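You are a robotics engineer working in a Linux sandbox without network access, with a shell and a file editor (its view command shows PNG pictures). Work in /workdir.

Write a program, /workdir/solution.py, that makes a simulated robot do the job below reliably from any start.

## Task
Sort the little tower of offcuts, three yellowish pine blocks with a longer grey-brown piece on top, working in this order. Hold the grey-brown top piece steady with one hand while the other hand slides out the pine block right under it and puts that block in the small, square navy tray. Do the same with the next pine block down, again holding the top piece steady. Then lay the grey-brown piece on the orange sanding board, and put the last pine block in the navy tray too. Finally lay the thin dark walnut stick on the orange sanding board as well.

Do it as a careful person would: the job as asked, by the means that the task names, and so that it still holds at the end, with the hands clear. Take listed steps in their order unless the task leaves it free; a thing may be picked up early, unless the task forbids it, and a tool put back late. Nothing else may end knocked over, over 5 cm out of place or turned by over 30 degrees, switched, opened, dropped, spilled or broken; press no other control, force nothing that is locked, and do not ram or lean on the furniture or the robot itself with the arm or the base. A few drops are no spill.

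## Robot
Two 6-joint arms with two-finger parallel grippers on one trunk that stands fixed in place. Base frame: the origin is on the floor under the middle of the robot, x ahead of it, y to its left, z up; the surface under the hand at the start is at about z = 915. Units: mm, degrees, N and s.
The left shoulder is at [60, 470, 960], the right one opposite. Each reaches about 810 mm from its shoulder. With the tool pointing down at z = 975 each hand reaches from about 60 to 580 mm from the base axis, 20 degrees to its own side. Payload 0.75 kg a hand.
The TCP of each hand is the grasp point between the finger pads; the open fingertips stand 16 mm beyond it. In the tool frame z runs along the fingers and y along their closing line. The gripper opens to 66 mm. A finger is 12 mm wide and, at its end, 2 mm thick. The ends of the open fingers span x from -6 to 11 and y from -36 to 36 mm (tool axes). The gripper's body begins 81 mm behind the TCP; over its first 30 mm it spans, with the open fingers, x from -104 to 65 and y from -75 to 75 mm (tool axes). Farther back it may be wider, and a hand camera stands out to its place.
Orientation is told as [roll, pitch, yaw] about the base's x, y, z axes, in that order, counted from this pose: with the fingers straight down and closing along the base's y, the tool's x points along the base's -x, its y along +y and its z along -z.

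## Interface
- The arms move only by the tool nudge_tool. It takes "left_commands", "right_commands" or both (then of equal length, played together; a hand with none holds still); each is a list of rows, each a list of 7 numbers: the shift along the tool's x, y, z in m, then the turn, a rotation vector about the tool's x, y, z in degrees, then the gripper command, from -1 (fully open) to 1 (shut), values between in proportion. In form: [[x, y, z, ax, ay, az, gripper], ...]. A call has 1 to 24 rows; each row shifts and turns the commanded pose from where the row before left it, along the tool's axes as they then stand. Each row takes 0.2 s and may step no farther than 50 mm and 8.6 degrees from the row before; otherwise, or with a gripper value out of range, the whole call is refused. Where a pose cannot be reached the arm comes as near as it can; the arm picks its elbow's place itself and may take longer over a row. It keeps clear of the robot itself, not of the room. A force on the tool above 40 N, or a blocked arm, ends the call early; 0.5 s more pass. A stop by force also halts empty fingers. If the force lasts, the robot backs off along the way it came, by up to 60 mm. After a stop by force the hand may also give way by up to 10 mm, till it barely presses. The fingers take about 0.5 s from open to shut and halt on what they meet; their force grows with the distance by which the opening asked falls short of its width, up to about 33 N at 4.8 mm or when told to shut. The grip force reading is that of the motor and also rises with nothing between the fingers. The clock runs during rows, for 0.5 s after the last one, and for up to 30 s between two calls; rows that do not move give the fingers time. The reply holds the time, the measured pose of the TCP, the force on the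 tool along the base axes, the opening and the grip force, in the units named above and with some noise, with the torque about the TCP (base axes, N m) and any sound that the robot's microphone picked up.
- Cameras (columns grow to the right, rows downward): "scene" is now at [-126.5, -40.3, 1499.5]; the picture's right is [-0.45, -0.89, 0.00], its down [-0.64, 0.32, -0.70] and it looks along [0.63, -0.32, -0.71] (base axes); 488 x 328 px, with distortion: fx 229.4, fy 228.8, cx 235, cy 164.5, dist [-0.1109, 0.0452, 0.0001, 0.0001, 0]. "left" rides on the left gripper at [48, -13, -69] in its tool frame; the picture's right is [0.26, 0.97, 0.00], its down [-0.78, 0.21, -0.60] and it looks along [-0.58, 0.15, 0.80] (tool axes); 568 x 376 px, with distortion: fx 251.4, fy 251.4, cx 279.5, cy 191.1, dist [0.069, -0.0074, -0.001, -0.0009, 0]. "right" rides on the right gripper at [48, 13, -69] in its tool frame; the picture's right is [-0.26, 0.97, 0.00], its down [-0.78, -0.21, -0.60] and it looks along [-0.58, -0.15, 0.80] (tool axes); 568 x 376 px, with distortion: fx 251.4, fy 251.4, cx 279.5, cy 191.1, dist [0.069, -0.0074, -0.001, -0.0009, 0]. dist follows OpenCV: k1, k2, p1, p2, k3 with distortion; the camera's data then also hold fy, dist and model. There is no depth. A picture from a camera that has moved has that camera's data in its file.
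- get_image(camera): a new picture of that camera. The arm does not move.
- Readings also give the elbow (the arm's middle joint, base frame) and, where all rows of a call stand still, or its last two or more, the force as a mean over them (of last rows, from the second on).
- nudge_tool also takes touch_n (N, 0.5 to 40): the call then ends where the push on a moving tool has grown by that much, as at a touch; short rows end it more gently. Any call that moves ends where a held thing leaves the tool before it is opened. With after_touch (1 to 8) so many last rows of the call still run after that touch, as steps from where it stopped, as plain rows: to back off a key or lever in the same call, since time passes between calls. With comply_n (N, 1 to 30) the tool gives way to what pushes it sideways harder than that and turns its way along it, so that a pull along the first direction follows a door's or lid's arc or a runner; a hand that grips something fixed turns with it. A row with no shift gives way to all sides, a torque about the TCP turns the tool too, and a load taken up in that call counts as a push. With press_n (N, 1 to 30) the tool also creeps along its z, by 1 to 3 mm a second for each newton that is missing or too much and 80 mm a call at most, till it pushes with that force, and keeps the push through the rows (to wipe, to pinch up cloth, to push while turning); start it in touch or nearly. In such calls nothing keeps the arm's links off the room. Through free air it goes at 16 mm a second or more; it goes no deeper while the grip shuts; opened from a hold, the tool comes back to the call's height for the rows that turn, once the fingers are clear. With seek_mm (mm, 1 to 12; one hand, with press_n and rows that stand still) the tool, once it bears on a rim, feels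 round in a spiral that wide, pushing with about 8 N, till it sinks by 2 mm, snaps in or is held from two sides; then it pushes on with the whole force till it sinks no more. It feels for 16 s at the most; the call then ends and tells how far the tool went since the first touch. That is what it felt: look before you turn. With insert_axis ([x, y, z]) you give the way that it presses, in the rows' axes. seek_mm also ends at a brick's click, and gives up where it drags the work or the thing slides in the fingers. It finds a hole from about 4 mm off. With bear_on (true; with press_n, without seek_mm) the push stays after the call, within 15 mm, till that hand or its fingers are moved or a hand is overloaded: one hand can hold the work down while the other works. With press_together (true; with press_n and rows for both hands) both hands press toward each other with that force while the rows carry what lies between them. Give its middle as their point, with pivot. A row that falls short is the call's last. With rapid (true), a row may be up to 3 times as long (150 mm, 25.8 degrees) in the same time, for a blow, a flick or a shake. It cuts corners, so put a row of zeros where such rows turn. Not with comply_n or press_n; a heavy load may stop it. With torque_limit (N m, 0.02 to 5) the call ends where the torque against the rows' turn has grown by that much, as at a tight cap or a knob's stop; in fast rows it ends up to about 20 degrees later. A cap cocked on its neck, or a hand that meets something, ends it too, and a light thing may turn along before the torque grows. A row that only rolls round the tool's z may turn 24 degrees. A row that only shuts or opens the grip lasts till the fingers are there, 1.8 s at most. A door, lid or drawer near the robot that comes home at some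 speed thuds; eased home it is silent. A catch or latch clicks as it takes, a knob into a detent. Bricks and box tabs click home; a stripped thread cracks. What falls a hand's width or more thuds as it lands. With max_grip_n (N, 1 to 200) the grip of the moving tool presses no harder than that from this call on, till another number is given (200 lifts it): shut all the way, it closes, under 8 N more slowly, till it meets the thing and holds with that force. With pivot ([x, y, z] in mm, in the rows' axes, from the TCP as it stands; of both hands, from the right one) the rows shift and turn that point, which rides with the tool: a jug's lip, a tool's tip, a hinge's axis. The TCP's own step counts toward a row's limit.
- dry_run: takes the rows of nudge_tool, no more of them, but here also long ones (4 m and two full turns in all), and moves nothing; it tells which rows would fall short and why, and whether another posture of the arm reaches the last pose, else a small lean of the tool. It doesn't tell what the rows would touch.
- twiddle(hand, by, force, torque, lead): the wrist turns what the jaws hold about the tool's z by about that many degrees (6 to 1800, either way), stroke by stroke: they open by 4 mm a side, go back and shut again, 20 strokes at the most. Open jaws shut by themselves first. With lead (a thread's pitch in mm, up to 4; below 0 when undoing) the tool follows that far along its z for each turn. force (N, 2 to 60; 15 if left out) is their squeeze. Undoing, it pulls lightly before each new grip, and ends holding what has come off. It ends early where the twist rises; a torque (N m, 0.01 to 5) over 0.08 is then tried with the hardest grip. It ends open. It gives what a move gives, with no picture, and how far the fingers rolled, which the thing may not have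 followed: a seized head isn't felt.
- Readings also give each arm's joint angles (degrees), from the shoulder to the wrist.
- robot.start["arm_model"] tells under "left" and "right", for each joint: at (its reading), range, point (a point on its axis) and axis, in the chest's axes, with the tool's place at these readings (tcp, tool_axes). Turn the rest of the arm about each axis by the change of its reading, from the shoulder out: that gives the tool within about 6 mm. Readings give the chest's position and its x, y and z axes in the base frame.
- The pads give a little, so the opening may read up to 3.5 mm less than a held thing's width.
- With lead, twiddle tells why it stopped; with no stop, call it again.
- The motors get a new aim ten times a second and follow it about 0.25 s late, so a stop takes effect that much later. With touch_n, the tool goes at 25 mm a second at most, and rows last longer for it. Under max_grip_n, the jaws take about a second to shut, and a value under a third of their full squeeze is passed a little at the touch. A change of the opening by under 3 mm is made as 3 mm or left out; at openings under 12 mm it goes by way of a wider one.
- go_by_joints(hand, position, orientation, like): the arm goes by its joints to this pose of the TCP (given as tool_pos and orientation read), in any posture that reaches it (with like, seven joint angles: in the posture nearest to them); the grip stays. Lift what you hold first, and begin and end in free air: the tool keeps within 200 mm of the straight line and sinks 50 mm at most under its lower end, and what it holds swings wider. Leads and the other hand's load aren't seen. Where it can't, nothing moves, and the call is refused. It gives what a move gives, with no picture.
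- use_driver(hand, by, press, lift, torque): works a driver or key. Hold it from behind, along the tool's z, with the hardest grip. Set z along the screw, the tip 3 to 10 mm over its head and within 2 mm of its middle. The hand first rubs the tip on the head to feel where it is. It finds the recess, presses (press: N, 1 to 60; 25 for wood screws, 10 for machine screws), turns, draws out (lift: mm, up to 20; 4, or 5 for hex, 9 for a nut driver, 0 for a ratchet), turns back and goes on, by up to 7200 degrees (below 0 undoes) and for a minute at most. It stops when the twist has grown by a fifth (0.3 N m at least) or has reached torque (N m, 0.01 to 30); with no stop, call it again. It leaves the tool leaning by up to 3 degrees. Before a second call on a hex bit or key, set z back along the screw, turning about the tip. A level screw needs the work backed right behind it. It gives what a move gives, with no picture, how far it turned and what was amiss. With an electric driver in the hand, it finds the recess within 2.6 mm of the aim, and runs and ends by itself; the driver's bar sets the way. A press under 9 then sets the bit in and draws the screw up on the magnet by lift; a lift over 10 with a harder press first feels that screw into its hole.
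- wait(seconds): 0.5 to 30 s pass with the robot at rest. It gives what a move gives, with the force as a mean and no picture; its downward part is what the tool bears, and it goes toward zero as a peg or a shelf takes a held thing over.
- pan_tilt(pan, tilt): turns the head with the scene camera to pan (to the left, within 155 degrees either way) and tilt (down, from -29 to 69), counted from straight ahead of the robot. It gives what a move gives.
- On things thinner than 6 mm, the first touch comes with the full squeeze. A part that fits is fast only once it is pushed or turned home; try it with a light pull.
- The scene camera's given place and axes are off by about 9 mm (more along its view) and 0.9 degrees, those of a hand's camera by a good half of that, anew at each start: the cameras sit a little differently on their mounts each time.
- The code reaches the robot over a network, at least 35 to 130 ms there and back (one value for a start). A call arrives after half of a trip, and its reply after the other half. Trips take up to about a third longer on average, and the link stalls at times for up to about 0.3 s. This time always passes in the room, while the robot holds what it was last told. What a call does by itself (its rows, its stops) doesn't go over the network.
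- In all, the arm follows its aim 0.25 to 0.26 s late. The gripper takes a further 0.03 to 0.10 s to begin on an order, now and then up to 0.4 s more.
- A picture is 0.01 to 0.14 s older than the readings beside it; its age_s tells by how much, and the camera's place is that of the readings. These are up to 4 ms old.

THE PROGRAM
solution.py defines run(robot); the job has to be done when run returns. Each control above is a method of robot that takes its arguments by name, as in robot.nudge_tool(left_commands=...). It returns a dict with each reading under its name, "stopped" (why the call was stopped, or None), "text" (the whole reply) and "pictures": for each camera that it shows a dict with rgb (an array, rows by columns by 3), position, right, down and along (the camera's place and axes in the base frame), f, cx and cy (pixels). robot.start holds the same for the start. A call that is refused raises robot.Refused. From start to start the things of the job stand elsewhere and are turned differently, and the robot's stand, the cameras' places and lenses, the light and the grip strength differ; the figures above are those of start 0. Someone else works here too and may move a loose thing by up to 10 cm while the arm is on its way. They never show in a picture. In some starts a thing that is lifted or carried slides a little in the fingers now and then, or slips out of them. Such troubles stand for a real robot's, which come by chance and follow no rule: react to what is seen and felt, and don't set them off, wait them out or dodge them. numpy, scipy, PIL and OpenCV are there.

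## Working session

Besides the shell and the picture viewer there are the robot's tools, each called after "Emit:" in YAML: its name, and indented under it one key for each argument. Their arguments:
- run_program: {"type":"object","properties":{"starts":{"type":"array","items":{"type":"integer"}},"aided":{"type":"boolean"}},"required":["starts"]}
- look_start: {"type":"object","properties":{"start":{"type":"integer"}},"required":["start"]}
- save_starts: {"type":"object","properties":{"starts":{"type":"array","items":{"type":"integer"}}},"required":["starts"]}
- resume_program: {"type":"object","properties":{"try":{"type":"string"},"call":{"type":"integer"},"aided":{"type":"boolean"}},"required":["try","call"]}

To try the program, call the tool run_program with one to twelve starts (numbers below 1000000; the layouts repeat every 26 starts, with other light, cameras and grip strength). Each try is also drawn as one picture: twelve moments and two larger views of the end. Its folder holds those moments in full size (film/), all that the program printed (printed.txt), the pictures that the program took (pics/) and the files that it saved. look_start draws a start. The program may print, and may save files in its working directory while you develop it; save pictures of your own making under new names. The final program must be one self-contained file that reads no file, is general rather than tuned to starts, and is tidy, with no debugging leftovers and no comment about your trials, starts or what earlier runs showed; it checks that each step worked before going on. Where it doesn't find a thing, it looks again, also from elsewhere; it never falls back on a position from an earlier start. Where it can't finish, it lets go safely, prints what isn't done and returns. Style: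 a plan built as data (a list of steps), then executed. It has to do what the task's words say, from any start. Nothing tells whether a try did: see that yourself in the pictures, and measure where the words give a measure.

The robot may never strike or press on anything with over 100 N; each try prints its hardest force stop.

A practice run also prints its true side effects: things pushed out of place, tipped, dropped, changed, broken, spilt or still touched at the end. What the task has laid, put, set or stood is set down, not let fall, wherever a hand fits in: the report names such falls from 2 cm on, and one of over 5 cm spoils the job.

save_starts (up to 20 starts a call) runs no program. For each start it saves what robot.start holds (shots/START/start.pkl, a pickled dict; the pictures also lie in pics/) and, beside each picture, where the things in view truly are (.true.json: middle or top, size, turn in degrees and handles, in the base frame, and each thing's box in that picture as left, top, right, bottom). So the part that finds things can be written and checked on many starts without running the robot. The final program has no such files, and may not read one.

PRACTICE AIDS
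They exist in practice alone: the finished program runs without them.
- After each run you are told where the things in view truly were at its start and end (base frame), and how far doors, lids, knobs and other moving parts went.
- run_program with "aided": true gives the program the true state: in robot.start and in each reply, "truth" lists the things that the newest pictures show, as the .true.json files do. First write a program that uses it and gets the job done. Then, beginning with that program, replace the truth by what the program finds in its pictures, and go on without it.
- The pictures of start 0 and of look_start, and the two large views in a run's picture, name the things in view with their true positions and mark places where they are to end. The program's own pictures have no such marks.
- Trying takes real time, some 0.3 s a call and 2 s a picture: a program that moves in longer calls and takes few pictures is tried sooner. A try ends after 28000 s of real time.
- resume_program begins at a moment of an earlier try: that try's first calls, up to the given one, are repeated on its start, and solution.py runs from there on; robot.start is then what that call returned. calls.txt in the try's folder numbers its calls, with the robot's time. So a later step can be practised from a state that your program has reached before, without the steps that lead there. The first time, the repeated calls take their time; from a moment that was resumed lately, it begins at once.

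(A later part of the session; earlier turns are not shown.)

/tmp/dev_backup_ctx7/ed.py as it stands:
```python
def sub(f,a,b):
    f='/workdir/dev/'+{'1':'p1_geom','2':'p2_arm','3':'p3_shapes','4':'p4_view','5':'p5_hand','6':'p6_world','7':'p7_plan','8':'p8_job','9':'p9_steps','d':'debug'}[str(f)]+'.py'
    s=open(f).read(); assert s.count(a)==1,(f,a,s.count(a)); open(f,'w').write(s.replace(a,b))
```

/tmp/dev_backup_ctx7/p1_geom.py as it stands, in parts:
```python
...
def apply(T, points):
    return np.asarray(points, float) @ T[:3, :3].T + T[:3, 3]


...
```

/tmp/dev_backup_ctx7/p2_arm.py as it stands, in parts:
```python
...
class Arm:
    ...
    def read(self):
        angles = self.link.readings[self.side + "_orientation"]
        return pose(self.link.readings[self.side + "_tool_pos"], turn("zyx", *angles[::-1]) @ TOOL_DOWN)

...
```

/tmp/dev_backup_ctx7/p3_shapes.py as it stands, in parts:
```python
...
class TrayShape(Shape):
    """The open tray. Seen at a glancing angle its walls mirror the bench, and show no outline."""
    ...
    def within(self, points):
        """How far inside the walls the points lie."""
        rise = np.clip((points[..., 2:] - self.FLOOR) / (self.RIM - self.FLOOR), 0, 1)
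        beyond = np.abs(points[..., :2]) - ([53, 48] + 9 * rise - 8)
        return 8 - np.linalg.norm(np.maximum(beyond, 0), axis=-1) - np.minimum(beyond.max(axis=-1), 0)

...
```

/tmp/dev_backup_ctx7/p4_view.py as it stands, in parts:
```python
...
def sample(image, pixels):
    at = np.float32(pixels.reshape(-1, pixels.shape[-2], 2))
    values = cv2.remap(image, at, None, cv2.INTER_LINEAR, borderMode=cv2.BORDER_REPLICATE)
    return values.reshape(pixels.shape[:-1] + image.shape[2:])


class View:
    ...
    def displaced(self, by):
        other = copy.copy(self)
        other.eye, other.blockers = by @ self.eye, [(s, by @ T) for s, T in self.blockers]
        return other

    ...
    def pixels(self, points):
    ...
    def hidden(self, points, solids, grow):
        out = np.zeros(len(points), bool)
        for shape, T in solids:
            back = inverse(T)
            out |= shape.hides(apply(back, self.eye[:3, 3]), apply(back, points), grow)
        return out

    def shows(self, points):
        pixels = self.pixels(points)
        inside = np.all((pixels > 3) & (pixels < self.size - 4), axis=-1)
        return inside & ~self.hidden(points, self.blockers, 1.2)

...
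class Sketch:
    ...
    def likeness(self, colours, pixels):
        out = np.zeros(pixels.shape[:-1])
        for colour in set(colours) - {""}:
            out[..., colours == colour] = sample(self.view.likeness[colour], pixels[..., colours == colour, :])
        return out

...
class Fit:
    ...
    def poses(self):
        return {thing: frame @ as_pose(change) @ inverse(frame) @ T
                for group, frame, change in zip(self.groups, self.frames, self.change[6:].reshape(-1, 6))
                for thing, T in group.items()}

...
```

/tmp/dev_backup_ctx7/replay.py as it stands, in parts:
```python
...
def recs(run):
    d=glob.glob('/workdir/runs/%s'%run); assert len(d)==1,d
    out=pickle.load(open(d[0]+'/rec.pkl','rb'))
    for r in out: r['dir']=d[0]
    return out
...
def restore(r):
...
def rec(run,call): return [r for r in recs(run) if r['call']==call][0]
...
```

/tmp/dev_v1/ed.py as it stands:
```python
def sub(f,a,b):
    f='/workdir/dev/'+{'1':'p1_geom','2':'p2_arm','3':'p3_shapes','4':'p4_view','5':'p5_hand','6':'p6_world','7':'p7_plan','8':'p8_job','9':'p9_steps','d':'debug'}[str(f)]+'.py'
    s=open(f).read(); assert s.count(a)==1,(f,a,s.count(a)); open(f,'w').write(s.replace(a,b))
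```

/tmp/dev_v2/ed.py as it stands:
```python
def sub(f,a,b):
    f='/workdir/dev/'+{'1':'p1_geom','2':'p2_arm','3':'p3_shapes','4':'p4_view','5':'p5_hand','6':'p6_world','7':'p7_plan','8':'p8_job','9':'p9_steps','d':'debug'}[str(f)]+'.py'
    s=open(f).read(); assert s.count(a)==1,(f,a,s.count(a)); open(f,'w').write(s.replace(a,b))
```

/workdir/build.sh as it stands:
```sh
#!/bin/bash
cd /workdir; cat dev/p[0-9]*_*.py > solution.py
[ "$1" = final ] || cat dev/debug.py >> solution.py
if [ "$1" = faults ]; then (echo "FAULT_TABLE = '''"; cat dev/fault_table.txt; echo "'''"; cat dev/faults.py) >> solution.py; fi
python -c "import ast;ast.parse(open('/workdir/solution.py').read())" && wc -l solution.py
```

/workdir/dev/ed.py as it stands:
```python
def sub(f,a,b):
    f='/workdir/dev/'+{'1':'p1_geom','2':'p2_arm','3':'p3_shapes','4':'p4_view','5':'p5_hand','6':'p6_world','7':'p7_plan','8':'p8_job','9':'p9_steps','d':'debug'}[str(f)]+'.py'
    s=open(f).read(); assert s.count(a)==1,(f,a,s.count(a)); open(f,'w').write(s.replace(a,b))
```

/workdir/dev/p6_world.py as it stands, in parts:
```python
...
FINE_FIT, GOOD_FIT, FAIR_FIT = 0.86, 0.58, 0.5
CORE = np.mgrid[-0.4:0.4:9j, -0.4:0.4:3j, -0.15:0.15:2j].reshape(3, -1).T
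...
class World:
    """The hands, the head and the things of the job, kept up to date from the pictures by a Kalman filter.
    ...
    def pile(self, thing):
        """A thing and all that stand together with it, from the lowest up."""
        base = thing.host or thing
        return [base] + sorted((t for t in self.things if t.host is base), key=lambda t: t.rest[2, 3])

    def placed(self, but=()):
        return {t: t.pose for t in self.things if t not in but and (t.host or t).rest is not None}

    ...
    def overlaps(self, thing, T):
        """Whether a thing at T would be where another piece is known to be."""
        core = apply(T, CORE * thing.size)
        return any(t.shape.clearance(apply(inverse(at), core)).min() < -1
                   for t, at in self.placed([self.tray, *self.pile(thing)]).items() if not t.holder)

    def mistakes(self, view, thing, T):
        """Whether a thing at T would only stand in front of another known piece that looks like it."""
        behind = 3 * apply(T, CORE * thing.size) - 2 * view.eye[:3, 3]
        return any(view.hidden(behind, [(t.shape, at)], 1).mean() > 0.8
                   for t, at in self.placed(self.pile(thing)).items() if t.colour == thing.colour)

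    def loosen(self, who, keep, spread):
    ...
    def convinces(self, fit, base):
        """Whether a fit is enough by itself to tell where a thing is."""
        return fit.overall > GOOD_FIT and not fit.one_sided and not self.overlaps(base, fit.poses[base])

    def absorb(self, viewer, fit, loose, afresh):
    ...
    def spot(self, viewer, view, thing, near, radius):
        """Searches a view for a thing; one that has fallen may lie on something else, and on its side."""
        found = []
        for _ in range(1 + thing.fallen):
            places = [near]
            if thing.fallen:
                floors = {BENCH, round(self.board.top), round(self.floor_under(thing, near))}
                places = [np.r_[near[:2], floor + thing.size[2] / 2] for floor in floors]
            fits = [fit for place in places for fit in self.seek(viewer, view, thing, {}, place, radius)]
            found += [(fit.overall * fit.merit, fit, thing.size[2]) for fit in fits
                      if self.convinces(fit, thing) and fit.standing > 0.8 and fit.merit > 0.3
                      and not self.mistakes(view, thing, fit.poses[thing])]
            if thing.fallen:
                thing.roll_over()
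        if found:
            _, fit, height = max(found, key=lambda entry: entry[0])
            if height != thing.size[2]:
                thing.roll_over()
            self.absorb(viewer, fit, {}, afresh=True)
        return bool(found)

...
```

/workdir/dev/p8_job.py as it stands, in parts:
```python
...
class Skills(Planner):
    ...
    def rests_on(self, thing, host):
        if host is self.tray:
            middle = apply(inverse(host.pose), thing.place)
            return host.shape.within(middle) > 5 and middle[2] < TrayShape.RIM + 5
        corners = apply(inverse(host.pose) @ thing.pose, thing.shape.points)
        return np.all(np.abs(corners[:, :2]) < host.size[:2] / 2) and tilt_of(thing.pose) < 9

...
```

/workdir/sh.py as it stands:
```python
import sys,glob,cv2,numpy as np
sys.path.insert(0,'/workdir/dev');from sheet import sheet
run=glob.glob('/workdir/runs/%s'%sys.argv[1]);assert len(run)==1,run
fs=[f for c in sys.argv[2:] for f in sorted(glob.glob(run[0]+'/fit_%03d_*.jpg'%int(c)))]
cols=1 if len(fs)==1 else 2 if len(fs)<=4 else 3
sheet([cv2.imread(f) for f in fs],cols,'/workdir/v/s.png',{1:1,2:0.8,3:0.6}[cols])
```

```bash
cd /workdir; grep -v '^\S* \S*    held' runs/021_start17/log.txt | cut -c1-230 | awk '/FAKE SLIP/{p=1} p' | head -75
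```

```text
[249 392s] #### FAKE SLIP ['slip', 'bottom', 'lay:lef:nav', 0] [ 577.6  233.2 1043.3]
[251 396s] TROUBLE in lay left navy tray : the bottom pine block has slipped from the left hand
[251 396s] == take_stock
[252 397s] == note_fall left
[252 397s] == find bottom pine block
[256 402s]   spot left bottom pine block False   ['0.48/0.57', '0.46/0.53', '0.45/0.47', '0.43/0.45']
[260 410s]   spot left bottom pine block False   []
[264 416s]   spot left bottom pine block False   ['0.57/0.42', '0.93/0.23', '0.27/0.58', '0.44/0.30']
[268 424s]   spot left bottom pine block False   []
[272 429s]   spot left bottom pine block True [603.7   7.4 939.1] -15 ['0.79/0.66', '0.46/0.49', '0.83/0.20', '0.80/0.20']
[272 429s]   survey     bot[   4.7 -212.6   -5.9] y-13.0 mid[ 2.2  3.7 -1.1] y-0.4 top[ 0.2  4.3 -1.1] y-1.0 gre[ 2.4 -0.9 -0.5] y0.2 nav[0.8 2.5 0.5] y-0.2 san[ 2.2 -0.8 -0. ] y89.7 wal[ 2.4 -0.3  0. ] y0.7
[272 429s]   find bottom pine block [603.7   7.4 939.1] tilt 1 host None fallen True size [85. 30. 12.]
[272 429s] == put bottom pine block navy tray
[272 429s] == pick left bottom pine block navy tray
[273 437s]   choose_grip left bottom pine block navy tray open 66 [598.2   8.8 954.2] h-15.0 d44.3 r0.1
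[276 442s]  look l bottom pine block  n3 q0.65 s0.65 bot0.65/18 corr 0.5 0.1 | err bot[   9.3 -236.5  -20.2] y-14.2
[276 442s]   choose_grip left bottom pine block navy tray open 66 [603.3 -14.  939.9] h-16.2 d44.5 r-3.9
[279 445s]  look l bottom pine block  n3 q0.68 s0.72 bot0.68/24 corr 0.1 0.0 | err bot[   9.1 -236.   -19.7] y-14.1
[279 445s]   choose_grip left bottom pine block navy tray open 66 [603.  -13.3 940.4] h-16.1 d44.3 r-4.5
[284 452s]  look l bottom pine block  n3 q0.55 s0.63 bot0.55/105 corr 0.7 0.1 | err bot[   9.7 -236.5  -19.1] y-14.2
[292 462s]  look l bottom pine block  n3 q0.50 s0.59 bot0.50/113 corr 0.4 0.1 | err bot[  10.2 -236.5  -19.7] y-14.1
[300 472s]  look l bottom pine block  n3 q0.51 s0.59 bot0.51/113 corr 0.1 0.0 | err bot[  10.2 -236.6  -19.7] y-14.1
[308 482s]  look l bottom pine block  n3 q0.51 s0.59 bot0.51/114 corr 0.2 0.0 | err bot[  10.3 -236.5  -19.9] y-14.0
[316 492s]  look l bottom pine block  n3 q0.52 s0.60 bot0.52/112 corr 0.1 0.0 | err bot[  10.3 -236.6  -19.9] y-14.0
[316 492s] TROUBLE in close_in left bottom pine block    : the left hand does not get to the bottom pine block
[316 492s] == take_stock
[319 498s] == put bottom pine block navy tray
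[319 498s] == pick left bottom pine block navy tray
[320 500s]   choose_grip left bottom pine block navy tray open 66 [604.2 -15.1 939.3] h-16.0 d45.2 r-0.2
[326 507s]  look l bottom pine block  n3 q0.70 s0.77 bot0.70/26 corr 0.1 0.0 | err bot[  10.3 -236.6  -19.9] y-14.0
[326 507s]   choose_grip left bottom pine block navy tray open 66 [604.2 -15.1 939.3] h-16.0 d45.2 r-0.2
[331 514s]  look l bottom pine block  n3 q0.50 s0.60 bot0.50/102 corr 0.5 0.0 | err bot[  10.5 -236.7  -19.8] y-14.0
[339 525s]  look l bottom pine block  n3 q0.51 s0.57 bot0.51/111 corr 0.4 0.0 | err bot[  10.5 -236.7  -19.9] y-14.0
[347 535s]  look l bottom pine block  n3 q0.51 s0.60 bot0.51/111 corr 0.2 0.0 | err bot[  10.5 -236.6  -19.9] y-14.0
[355 545s]  look l bottom pine block  n3 q0.51 s0.59 bot0.51/111 corr 0.1 0.0 | err bot[  10.5 -236.7  -19.9] y-13.9
[363 555s]  look l bottom pine block  n3 q0.52 s0.58 bot0.52/112 corr 0.1 0.0 | err bot[  10.5 -236.7  -19.9] y-13.9
[363 555s] TROUBLE in close_in left bottom pine block    : the left hand does not get to the bottom pine block
[363 555s] == take_stock
[366 561s] == put bottom pine block navy tray
[366 561s] == pick left bottom pine block navy tray
[367 562s]   choose_grip left bottom pine block navy tray open 66 [604.3 -15.2 939.3] h-15.9 d45.3 r-0.1
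[372 568s]  look l bottom pine block  n3 q0.51 s0.62 bot0.51/57 corr 0.2 0.1 | err bot[  10.6 -236.8  -19.9] y-13.9
[372 568s]   choose_grip left bottom pine block navy tray open 66 [604.4 -15.3 939.3] h-15.9 d45.4 r-0.1
[381 580s]  look l bottom pine block  n3 q0.51 s0.61 bot0.51/103 corr 0.1 0.0 | err bot[  10.6 -236.8  -19.9] y-13.9
[389 591s]  look l bottom pine block  n3 q0.52 s0.58 bot0.52/113 corr 0.3 0.0 | err bot[  10.6 -236.7  -20. ] y-13.9
[397 600s]  look l bottom pine block  n3 q0.51 s0.60 bot0.51/109 corr 0.2 0.0 | err bot[  10.6 -236.7  -20. ] y-13.9
[405 610s]  look l bottom pine block  n3 q0.51 s0.58 bot0.51/112 corr 0.1 0.0 | err bot[  10.6 -236.7  -20. ] y-13.8
[413 620s]  look l bottom pine block  n3 q0.51 s0.60 bot0.51/109 corr 0.3 0.0 | err bot[  10.7 -236.6  -20. ] y-13.8
[413 620s] TROUBLE in close_in left bottom pine block    : the left hand does not get to the bottom pine block
[413 620s] == take_stock
[416 626s] == put bottom pine block navy tray
[416 626s] == pick left bottom pine block navy tray
[417 627s]   choose_grip left bottom pine block navy tray open 66 [604.6 -15.1 939.3] h-15.8 d45.5 r-0.1
[421 632s]  look l bottom pine block  n3 q0.74 s0.80 bot0.74/55 corr 0.5 0.1 | err bot[  10.8 -236.7  -19.9] y-13.9
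[421 632s]   choose_grip left bottom pine block navy tray open 66 [604.7 -15.2 939.3] h-15.9 d45.5 r-0.1
[428 641s]  look l bottom pine block FAILED n3 q0.50 s0.59 bot0.50/102 corr 0.2 0.0 | err bot[  10.8 -236.7  -19.9] y-13.9
[428 641s] TROUBLE in close_in left bottom pine block    : the left camera does not show the bottom pine block where it should be
[428 641s] == take_stock
[431 645s] STOP nudge_tool stopped in row 3 (left hand): the force on the tool passed its limit at 40 N (the readings are from after the stop); the commanded pose is now the measured one | 
[433 650s] == find bottom pine block
[441 666s]   spot right bottom pine block False   ['0.49/0.24', '0.14/0.65', '0.45/0.16', '0.48/0.15']
[445 674s]   spot right bottom pine block False   ['0.48/0.45', '0.28/0.41', '0.18/0.56', '0.21/0.48']
[452 692s]   spot left bottom pine block False   ['0.38/0.45', '0.39/0.34', '0.38/0.29', '0.26/0.29']
[457 702s]   spot left bottom pine block True [570.1  -5.3 944.5] -101 ['0.74/0.56', '0.55/0.63', '0.61/0.55', '0.59/0.52']
[457 702s]   survey     bot[ -28.9 -225.3   -0.5] y80.9 mid[ 2.   3.7 -1.1] y-0.4 top[-0.   4.3 -1.1] y-1.0 gre[ 2.4 -0.9 -0.5] y0.3 nav[0.6 2.4 0.5] y-0.1 san[ 2.2 -0.8 -0. ] y89.7 wal[ 2.4 -0.3  0. ] y0.7
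[457 702s]   find bottom pine block [570.1  -5.3 944.5] tilt 7 host None fallen True size [85. 30. 12.]
[457 702s] == put bottom pine block navy tray
[457 702s] == pick left bottom pine block navy tray
[458 708s]   choose_grip left bottom pine block navy tray open 66 [568.5 -11.4 958. ] h-101.3 d52.2 r1.5
[461 712s]  look l bottom pine block  n7 q0.45 s0.64 bot0.45/69 corr 0.2 0.0 | err bot[  58.6 -192.9   -1.2] y-15.6
[461 712s]   choose_grip left bottom pine block navy tray open 43 [652.6  28.3 958.1] h-17.7 d46.4 r1.8
[464 720s]  look l bottom pine block FAILED n7 q0.38 s0.44 bot0.38/48 corr 0.0 0.0 | err bot[  58.6 -192.9   -1.2] y-15.6
[464 720s] TROUBLE in pick left bottom pine block navy tray : the left camera does not show the bottom pine block where it should be
[464 720s] == take_stock
[465 723s] == find bottom pine block
```

View /workdir/runs/021_start17/film.png

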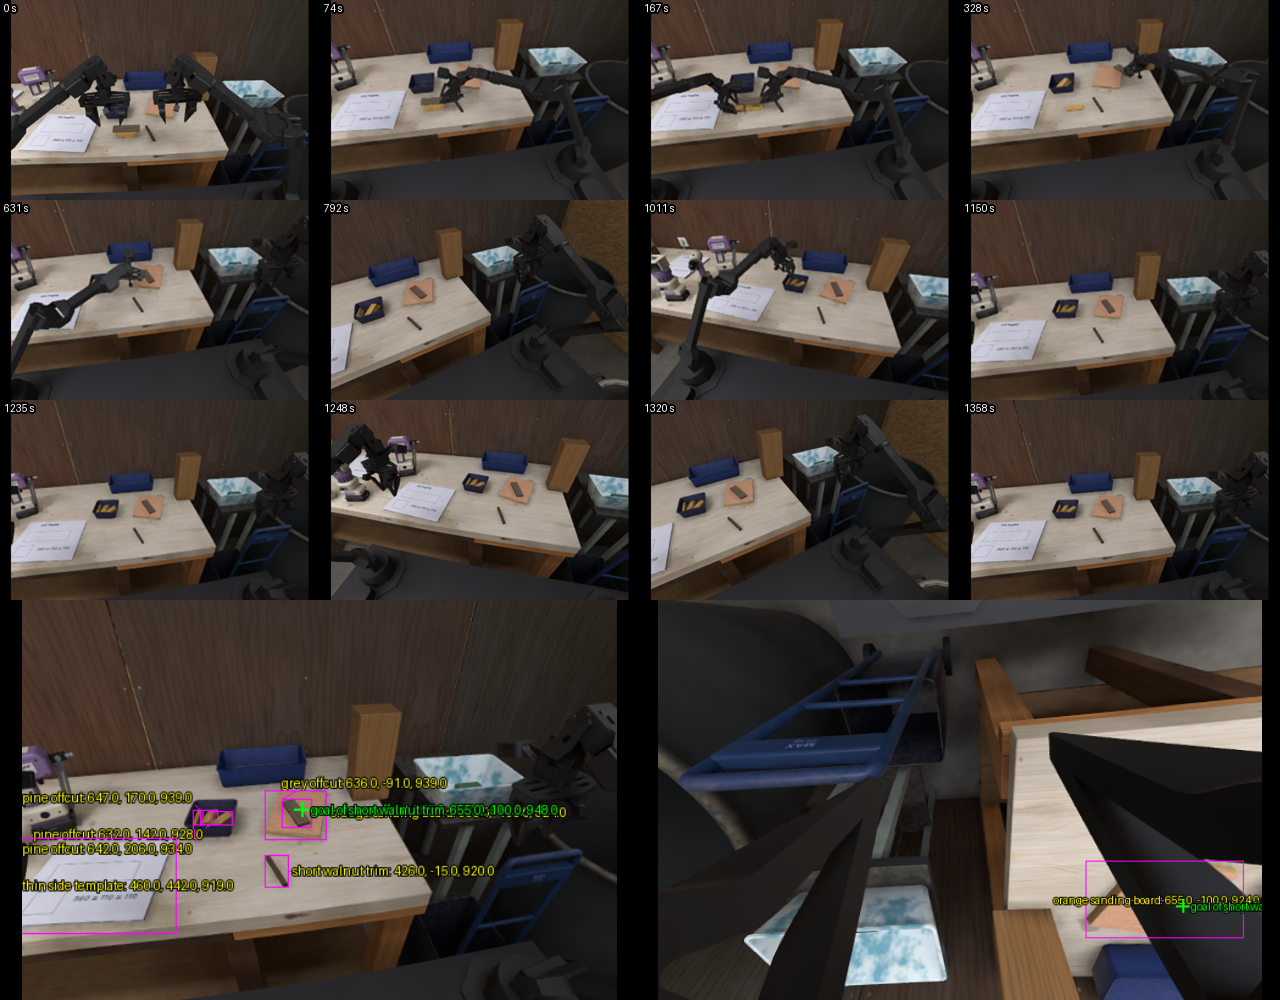

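```bash
cd /workdir; python sh.py 021_start17 256 264 272 276 284 457; grep -v '^\S* \S*    held' runs/021_start17/log.txt | cut -c1-200 | awk '/^\[465 /{p=1} p' | grep -v 'survey\|choose_grip\|== p' | head -60
```

```text
[465 723s] == find bottom pine block
[470 729s]   spot left bottom pine block False   ['0.64/0.40', '0.49/0.34', '0.48/0.31', '0.53/0.27']
[475 740s]   spot left bottom pine block False   ['0.56/0.73', '0.53/0.55', '0.50/0.56', '0.46/0.60']
[480 750s]   spot left bottom pine block False   ['0.38/0.38', '0.30/0.46', '0.36/0.37', '0.28/0.44']
[484 759s]   spot left bottom pine block False   ['0.51/0.61', '0.48/0.59', '0.41/0.67', '0.40/0.67']
[490 776s]   spot right bottom pine block False   ['0.50/0.42', '0.20/0.43', '0.15/0.40', '0.19/0.30']
[493 786s]   spot scene bottom pine block False   ['0.57/0.60', '0.41/0.59', '0.37/0.63', '0.33/0.63']
[495 792s]   spot scene bottom pine block False   ['0.57/0.51', '0.52/0.52', '0.48/0.55', '0.47/0.56']
[497 798s]   spot scene bottom pine block True [586.2 226.5 948.1] 165 ['0.58/0.60', '0.63/0.50', '0.26/0.63', '0.85/0.16']
[497 798s]   find bottom pine block [586.2 226.5 948.1] tilt 2 host None fallen True size [85. 12. 30.]
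[501 808s]  look l bottom pine block  n1 q0.95 s0.92 bot0.95/83 corr 0.2 0.1 | err bot[-0.3  2.5  0.1] y0.0
[506 816s]  look l bottom pine block  n1 q0.92 s0.94 bot0.92/137 corr 0.2 0.0 | err bot[ 0.6  2.6 -1.7] y0.3
[514 827s]  look l bottom pine block FAILED n3 q0.08 s0.09 bot0.08/70 corr 0.1 0.0 | err bot[-10.4  18.6   3.3] y5.3
[514 827s] TROUBLE in close_in left bottom pine block    : the left camera does not show the bottom pine block where it should be
[514 827s] == take_stock
[517 832s] == find bottom pine block
[522 839s]   spot left bottom pine block False   ['0.47/0.45', '0.25/0.26', '0.30/0.22', '0.24/0.25']
[526 846s]   spot left bottom pine block False   []
[530 852s]   spot left bottom pine block False   ['0.57/0.47', '0.32/0.37', '0.24/0.40', '0.21/0.42']
[534 858s]   spot left bottom pine block False   []
[538 864s]   spot left bottom pine block False   ['0.91/0.58', '0.89/0.55', '0.74/0.44', '0.60/0.42']
[546 887s]   spot right bottom pine block False   ['0.94/0.17', '0.92/0.16', '0.86/0.16', '0.00/0.00']
[551 898s]   spot scene bottom pine block False   ['0.66/0.48', '0.66/0.47', '0.61/0.49', '0.46/0.46']
[553 902s]   spot scene bottom pine block False   ['0.47/0.49', '0.38/0.43', '0.73/0.13', '0.63/0.14']
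[555 907s]   spot scene bottom pine block True [660.2 226.4 933. ] 180 ['0.58/0.49', '0.68/0.37', '0.62/0.35', '0.59/0.33']
[555 907s]   find bottom pine block [660.2 226.4 933. ] tilt 1 host None fallen True size [85. 12. 30.]
[559 917s]  look l bottom pine block  n7 q0.67 s0.62 bot0.67/62 corr 0.6 0.1 | err bot[40.3  2.2 -8.5] y-1.8
[565 926s]  look l bottom pine block  n5 q0.61 s0.55 bot0.61/67 corr 4.4 2.5 | err bot[38.8  1.2 -8.6] y-2.9
[573 936s]  look l bottom pine block  n3 q0.72 s0.61 bot0.72/90 corr 4.7 4.5 | err bot[23.1  4.3  2.6] y-0.9
[577 941s]  look l bottom pine block  n3 q0.66 s0.57 bot0.66/120 corr 1.1 0.2 | err bot[23.4  4.8  2.7] y-0.8
[577 941s]   close_in left bottom pine block    off [ 0.2  1.  -0.2] [-0.3  0.1  0.1]
[578 948s] TROUBLE in clasp left bottom pine block : the left hand has closed to 14.5 mm, not on the bottom pine block
[578 948s] == take_stock
[586 959s]  look l bottom pine block  n4 q0.77 s0.68 bot0.77/52 corr 1.6 2.6 | err bot[22.4 11.3  3.2] y-0.7
[595 970s]  look l bottom pine block  n3 q0.74 s0.65 bot0.74/62 corr 0.9 0.4 | err bot[19.2  9.7  3.4] y0.0
[600 977s]  look l bottom pine block FAILED n3 q0.41 s0.37 bot0.41/93 corr 0.2 0.1 | err bot[ 8.2 11.7  3.4] y1.0
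[600 977s] TROUBLE in close_in left bottom pine block    : the left camera does not show the bottom pine block where it should be
[600 977s] == take_stock
[603 982s] == find bottom pine block
[608 988s]   spot left bottom pine block True [617.7  31.1 920.9] 161 ['0.77/0.65', '0.76/0.65', '0.79/0.53', '0.77/0.53']
[608 988s]   find bottom pine block [617.7  31.1 920.9] tilt 1 host None fallen True size [85. 30. 12.]
[612 996s]  look l bottom pine block FAILED n3 q0.37 s0.44 bot0.37/57 corr 0.2 0.1 | err bot[ -24.3 -174.9  -13.1] y-13.1
[612 996s] TROUBLE in pick left bottom pine block navy tray : the left camera does not show the bottom pine block where it should be
[612 996s] == take_stock
[613 999s] == find bottom pine block
[617 1004s]   spot left bottom pine block False   ['0.45/0.43', '0.53/0.32', '0.49/0.29', '0.48/0.27']
[621 1013s]   spot left bottom pine block True [704.4  -3.1 939.9] 163 ['0.69/0.67', '0.67/0.67', '0.61/0.55', '0.44/0.50']
[621 1013s]   find bottom pine block [704.4  -3.1 939.9] tilt 2 host None fallen True size [85. 30. 12.]
[626 1025s]  look l bottom pine block FAILED n3 q0.33 s0.33 bot0.33/54 corr 0.0 0.0 | err bot[  62.4 -209.1    5.9] y-10.8
[626 1025s] TROUBLE in pick left bottom pine block navy tray : the left camera does not show the bottom pine block where it should be
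[626 1025s] == take_stock
[627 1028s] == find bottom pine block
[634 1042s]   spot right bottom pine block False   ['0.30/0.51', '0.23/0.54', '0.14/0.58', '0.12/0.59']
[640 1061s]   spot left bottom pine block False   ['0.55/0.45', '0.45/0.42', '0.41/0.43', '0.47/0.36']
[644 1072s]   spot scene bottom pine block False   ['0.43/0.60', '0.31/0.58', '0.27/0.62', '0.27/0.62']
[646 1078s]   spot scene bottom pine block False   ['0.44/0.58', '0.32/0.61', '0.32/0.53', '0.28/0.47']
[648 1084s]   spot scene bottom pine block False   ['0.48/0.50', '0.26/0.65', '0.27/0.60', '0.24/0.53']
[650 1090s]   spot scene bottom pine block False   ['0.50/0.54', '0.45/0.57', '0.27/0.54', '0.26/0.44']
[650 1090s]   find bottom pine block [704.4  -3.1 939.9] tilt 2 host None fallen True size [85. 30. 12.]
[656 1105s]  look l bottom pine block FAILED n4 q0.33 s0.31 bot0.33/50 corr 0.0 0.0 | err bot[  62.4 -209.1    5.9] y-10.8
```

View /workdir/v/s.png

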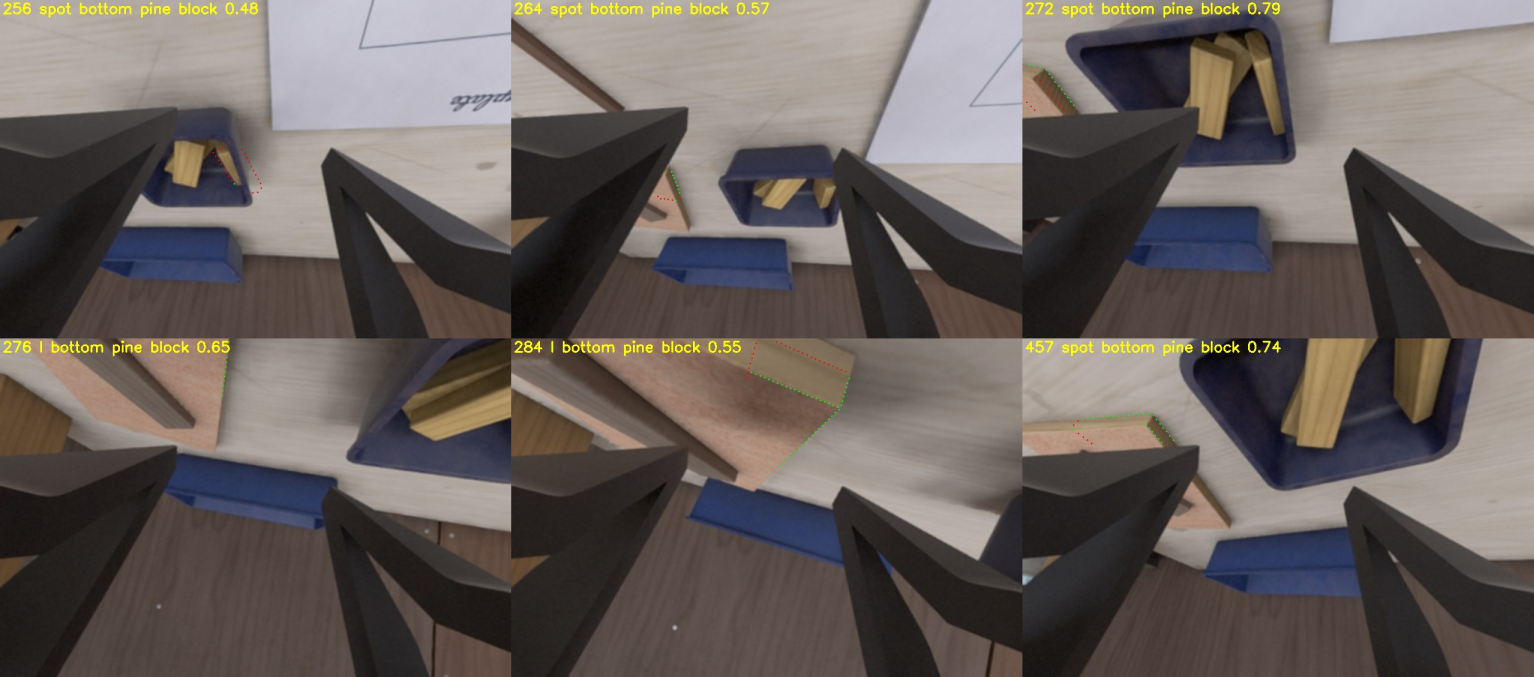

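```bash
cd /workdir; cat > /tmp/fill.py <<'EOF'
exec(open('/workdir/dev/replay.py').read())
def true(r,th):
    name={'grey':'grey offcut','pine':'pine offcut','orange':'orange sanding board','walnut':'short walnut trim','navy':'small navy tray'}[th.colour]
    for t in r['truth']:
        if t['name']==name and 'centre' in t and (th.colour!='pine' or sorted(np.round(t['size']))==sorted(th.size)): return np.array(t['centre'],float)
oldm=World.mistakes
for d in sorted(glob.glob('/workdir/runs/01[789]_*')+glob.glob('/workdir/runs/021_*'))[int(sys.argv[1])::2]:
    run=os.path.basename(d)
    if not os.path.exists(d+'/rec.pkl'): continue
    for r in recs(run):
        if 'near' not in r or r['call']<40: continue
        try:
            j,h,t,loose=restore(r)
        except Exception as e: print(run,'ERR',e); break
        if not t.fallen: continue
        view=j.view(h,r['near']); c=[]
        ab=j.absorb
        def fake(viewer,fit,loose,afresh): c.append(fit)
        j.absorb=fake
        j.spot(h,view,t,r['near'],r['radius'])
        for fit in c:
            T=fit.poses[t]; v=fit.view.displaced(fit.camera_move); pts=apply(T,np.mgrid[-0.42:0.42:11j,-0.35:0.35:4j,-0.35:0.35:3j].reshape(3,-1).T*t.size)
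            seen=v.shows(pts)&~v.hidden(pts,[(o.shape,P) for o,P in fit.others.items() if o is not t],0)
            fill=sample(v.likeness[t.colour],v.pixels(pts)[None])[0]
            p=true(r,t)
            print(run,r['call'],h.side,t.name[:6],'q%.2f s%.2f m%.2f n%d'%(fit.overall,fit.standing,fit.merit,fit.shown[t]),'seen %.2f fill %.2f'%(seen.mean(),fill[seen].mean() if seen.any() else 0),'at',T[:3,3],'err',None if p is None else '%.0f'%np.linalg.norm(T[:3,3]-p),flush=True)
EOF
export OMP_NUM_THREADS=1; time (python /tmp/fill.py 0 > /tmp/o0 2>&1 & python /tmp/fill.py 1 > /tmp/o1 2>&1; wait); cat /tmp/o0 /tmp/o1 | sort | tail -70
```

```text
017_start0 100 left top pi q0.97 s1.16 m0.67 n100 seen 1.00 fill 0.95 at [371.4  81.2 924.6] err 5
017_start18 227 left middle q0.94 s1.07 m0.55 n66 seen 1.00 fill 0.97 at [485.5 222.4 922.1] err 9
017_start18 410 right walnut q0.99 s1.30 m1.04 n101 seen 1.00 fill 0.97 at [ 394.  -185.1  919.6] err 5
017_start19 108 right grey-b q0.91 s1.06 m0.62 n126 seen 0.77 fill 0.94 at [370.4  43.1 944.5] err 4
017_start2 205 right grey-b q0.95 s1.13 m0.60 n110 seen 1.00 fill 0.97 at [431.4  -8.4 932.8] err 10
017_start7 313 right walnut q0.99 s1.28 m0.97 n102 seen 1.00 fill 0.93 at [ 339.6 -169.1  920.7] err 7
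018_start0 101 left top pi q0.97 s1.13 m0.58 n77 seen 1.00 fill 0.97 at [349.3  72.6 920.2] err 5
018_start1 148 left grey-b q0.98 s1.25 m0.90 n89 seen 1.00 fill 0.98 at [375.3  38.8 947. ] err 6
018_start10 179 left middle q0.97 s1.19 m0.77 n65 seen 1.00 fill 0.95 at [526.7 144.9 924.7] err 16
018_start10 228 right grey-b q0.87 s1.00 m0.62 n94 seen 1.00 fill 0.96 at [ 448.1 -174.4  938. ] err 5
018_start4 216 left middle q0.97 s1.12 m0.53 n81 seen 1.00 fill 0.96 at [379.   65.7 919.3] err 8
018_start6 283 right bottom q0.97 s1.23 m0.87 n82 seen 1.00 fill 0.92 at [381.5 -25.9 916.8] err 7
018_start6 97 right grey-b q0.94 s1.10 m0.58 n136 seen 1.00 fill 0.92 at [375.3 -56.1 948.6] err 4
018_start9 293 right walnut q0.92 s1.22 m1.03 n73 seen 1.00 fill 0.83 at [ 464.1 -356.   931.9] err 17
019_start262 216 left middle q0.90 s1.02 m0.40 n92 seen 1.00 fill 0.97 at [516.5 132.2 925.8] err None
019_start262 239 left middle q0.93 s1.02 m0.38 n92 seen 1.00 fill 0.98 at [516.  130.9 930.9] err None
019_start262 248 left middle q0.96 s1.19 m0.81 n66 seen 0.77 fill 0.95 at [518.9 131.6 928.6] err None
021_start10 202 left middle q0.96 s1.17 m0.70 n64 seen 1.00 fill 0.96 at [527.2 142.3 924.2] err 17
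021_start10 253 right grey-b q0.90 s1.05 m0.51 n101 seen 0.98 fill 0.96 at [ 433.1 -171.7  937.5] err 4
021_start17 272 left bottom q0.79 s0.98 m0.64 n24 seen 0.40 fill 0.52 at [603.6   9.9 940.9] err 210
021_start17 457 left bottom q0.71 s0.86 m0.56 n50 seen 0.92 fill 0.36 at [570.5  -9.7 941.7] err 232
021_start17 497 scene bottom q0.76 s0.93 m0.57 n22 seen 0.73 fill 0.78 at [587.2 225.1 948.4] err 13
021_start17 555 scene bottom q0.76 s0.88 m0.53 n17 seen 0.44 fill 0.90 at [659.9 219.1 933.2] err 50
021_start17 608 left bottom q0.88 s1.14 m0.90 n13 seen 0.25 fill 0.49 at [615.4  27.6 920.1] err 181
021_start17 621 left bottom q0.69 s0.89 m0.68 n23 seen 0.64 fill 0.46 at [704.1  -3.  940.5] err 218
021_start3 230 right grey-b q0.93 s1.08 m0.60 n122 seen 1.00 fill 0.98 at [418.9 -12.  932.5] err 3
021_start4 209 left middle q0.96 s1.09 m0.46 n87 seen 1.00 fill 0.96 at [378.5  63.8 919.3] err 7
real	5m26.927s
user	6m27.387s
sys	0m2.025s
```

```bash
cd /workdir; cat > /tmp/e2.py <<'EOF'
exec(open('/workdir/dev/ed.py').read())
sub(6,'''    def mistakes(self, view, thing, T):
        """Whether a thing at T would only stand in front of another known piece that looks like it."""
        behind = 3 * apply(T, CORE * thing.size) - 2 * view.eye[:3, 3]
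        return any(view.hidden(behind, [(t.shape, at)], 1).mean() > 0.8
                   for t, at in self.placed(self.pile(thing)).items() if t.colour == thing.colour)
''','''    def plainly_shows(self, view, thing, T):
        """Whether a piece at T is mostly in view and has its colour there, which no other known piece explains."""
        core, others = apply(T, CORE * thing.size), self.placed([thing])
        seen = core[view.shows(core) & ~view.hidden(core, [(t.shape, at) for t, at in others.items()], 0)]
        if len(seen) < len(core) / 2 or sample(view.likeness[thing.colour], view.pixels(seen)[None]).mean() < 0.68:
            return False
        return all(view.hidden(3 * seen - 2 * view.eye[:3, 3], [(t.shape, at)], 1).mean() < 0.8
                   for t, at in others.items() if t.colour == thing.colour)
''')
sub(6,''' and fit.merit > 0.3
                      and not self.mistakes(view, thing, fit.poses[thing])]''',''' and fit.merit > 0.3]''')
sub(6,'''        return fit.overall > GOOD_FIT and not fit.one_sided and not self.overlaps(base, fit.poses[base])
''','''        at = fit.poses[base]
        if fit.overall < GOOD_FIT or fit.one_sided or self.overlaps(base, at):
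            return False
        return not base.fallen or self.plainly_shows(fit.view.displaced(fit.camera_move), base, at)
''')
sub(8,'''            return host.shape.within(middle) > 5 and middle[2] < TrayShape.RIM + 5
''','''            inside = host.shape.within(middle)
            return inside > -3 and middle[2] < TrayShape.RIM + min(inside - 5, 5)
''')
EOF
python /tmp/e2.py; ./build.sh faults; export OMP_NUM_THREADS=1; cat /tmp/o0 /tmp/o1 | sort > /tmp/before; time (python /tmp/fill.py 0 > /tmp/o0 2>&1 & python /tmp/fill.py 1 > /tmp/o1 2>&1; wait); cat /tmp/o0 /tmp/o1 | sort | diff /tmp/before -
```

```text
2098 solution.py
1,27c1,10
< 017_start0 100 left top pi q0.97 s1.16 m0.67 n100 seen 1.00 fill 0.95 at [371.4  81.2 924.6] err 5
< 017_start18 227 left middle q0.94 s1.07 m0.55 n66 seen 1.00 fill 0.97 at [485.5 222.4 922.1] err 9
< 017_start18 410 right walnut q0.99 s1.30 m1.04 n101 seen 1.00 fill 0.97 at [ 394.  -185.1  919.6] err 5
< 017_start19 108 right grey-b q0.91 s1.06 m0.62 n126 seen 0.77 fill 0.94 at [370.4  43.1 944.5] err 4
< 017_start2 205 right grey-b q0.95 s1.13 m0.60 n110 seen 1.00 fill 0.97 at [431.4  -8.4 932.8] err 10
< 017_start7 313 right walnut q0.99 s1.28 m0.97 n102 seen 1.00 fill 0.93 at [ 339.6 -169.1  920.7] err 7
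< 018_start0 101 left top pi q0.97 s1.13 m0.58 n77 seen 1.00 fill 0.97 at [349.3  72.6 920.2] err 5
< 018_start1 148 left grey-b q0.98 s1.25 m0.90 n89 seen 1.00 fill 0.98 at [375.3  38.8 947. ] err 6
< 018_start10 179 left middle q0.97 s1.19 m0.77 n65 seen 1.00 fill 0.95 at [526.7 144.9 924.7] err 16
< 018_start10 228 right grey-b q0.87 s1.00 m0.62 n94 seen 1.00 fill 0.96 at [ 448.1 -174.4  938. ] err 5
< 018_start4 216 left middle q0.97 s1.12 m0.53 n81 seen 1.00 fill 0.96 at [379.   65.7 919.3] err 8
< 018_start6 283 right bottom q0.97 s1.23 m0.87 n82 seen 1.00 fill 0.92 at [381.5 -25.9 916.8] err 7
< 018_start6 97 right grey-b q0.94 s1.10 m0.58 n136 seen 1.00 fill 0.92 at [375.3 -56.1 948.6] err 4
< 018_start9 293 right walnut q0.92 s1.22 m1.03 n73 seen 1.00 fill 0.83 at [ 464.1 -356.   931.9] err 17
< 019_start262 216 left middle q0.90 s1.02 m0.40 n92 seen 1.00 fill 0.97 at [516.5 132.2 925.8] err None
< 019_start262 239 left middle q0.93 s1.02 m0.38 n92 seen 1.00 fill 0.98 at [516.  130.9 930.9] err None
< 019_start262 248 left middle q0.96 s1.19 m0.81 n66 seen 0.77 fill 0.95 at [518.9 131.6 928.6] err None
< 021_start10 202 left middle q0.96 s1.17 m0.70 n64 seen 1.00 fill 0.96 at [527.2 142.3 924.2] err 17
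< 021_start10 253 right grey-b q0.90 s1.05 m0.51 n101 seen 0.98 fill 0.96 at [ 433.1 -171.7  937.5] err 4
< 021_start17 272 left bottom q0.79 s0.98 m0.64 n24 seen 0.40 fill 0.52 at [603.6   9.9 940.9] err 210
< 021_start17 457 left bottom q0.71 s0.86 m0.56 n50 seen 0.92 fill 0.36 at [570.5  -9.7 941.7] err 232
< 021_start17 497 scene bottom q0.76 s0.93 m0.57 n22 seen 0.73 fill 0.78 at [587.2 225.1 948.4] err 13
< 021_start17 555 scene bottom q0.76 s0.88 m0.53 n17 seen 0.44 fill 0.90 at [659.9 219.1 933.2] err 50
< 021_start17 608 left bottom q0.88 s1.14 m0.90 n13 seen 0.25 fill 0.49 at [615.4  27.6 920.1] err 181
< 021_start17 621 left bottom q0.69 s0.89 m0.68 n23 seen 0.64 fill 0.46 at [704.1  -3.  940.5] err 218
< 021_start3 230 right grey-b q0.93 s1.08 m0.60 n122 seen 1.00 fill 0.98 at [418.9 -12.  932.5] err 3
< 021_start4 209 left middle q0.96 s1.09 m0.46 n87 seen 1.00 fill 0.96 at [378.5  63.8 919.3] err 7
---
>          ^^^^^^^^^^^^^^
>          ^^^^^^^^^^^^^^
>     oldm=World.mistakes
>     oldm=World.mistakes
>   File "/tmp/fill.py", line 6, in <module>
>   File "/tmp/fill.py", line 6, in <module>
> AttributeError: type object 'World' has no attribute 'mistakes'
> AttributeError: type object 'World' has no attribute 'mistakes'
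> Traceback (most recent call last):
> Traceback (most recent call last):
real	0m1.141s
user	0m1.397s
sys	0m0.145s
```

```bash
cd /workdir; sed -i '/^oldm=/d' /tmp/fill.py; export OMP_NUM_THREADS=1; time (python /tmp/fill.py 0 > /tmp/o0 2>&1 & python /tmp/fill.py 1 > /tmp/o1 2>&1; wait); cat /tmp/o0 /tmp/o1 | sort | diff /tmp/before - | head -30
cat > dev/fault_table.txt <<'EOF'
FAULTS = {
 17: [('slip','bottom','lay:lef:nav',4), ('slip','stick','lay:rig:san',4)],
 5: [('slip','top','lay:lef:nav',4), ('move','stick','pick:rig:wal:san',1,-60,70,-40)],
 8: [('slip','middle','lay:lef:nav',5), ('slip','grey','lay:rig:san',5)],
 11: [('move','bottom','steady:top',1,-50,60,15), ('slip','bottom','lay:lef:nav',2)],
 13: [('move','tray','lay:lef:nav',1,-40,60,-35), ('slip','stick','lay:rig:san',3)],
 20: [('move','bottom','pick:lef:bot:nav',1,40,70,30), ('slip','top','lay:lef:nav',3)],
}
EOF
./build.sh faults
```

```text
20,21d19
< 021_start17 272 left bottom q0.79 s0.98 m0.64 n24 seen 0.40 fill 0.52 at [603.6   9.9 940.9] err 210
< 021_start17 457 left bottom q0.71 s0.86 m0.56 n50 seen 0.92 fill 0.36 at [570.5  -9.7 941.7] err 232
23,25d20
< 021_start17 555 scene bottom q0.76 s0.88 m0.53 n17 seen 0.44 fill 0.90 at [659.9 219.1 933.2] err 50
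< 021_start17 608 left bottom q0.88 s1.14 m0.90 n13 seen 0.25 fill 0.49 at [615.4  27.6 920.1] err 181
< 021_start17 621 left bottom q0.69 s0.89 m0.68 n23 seen 0.64 fill 0.46 at [704.1  -3.  940.5] err 218
2096 solution.py
real	5m25.851s
user	6m20.704s
sys	0m2.173s
```

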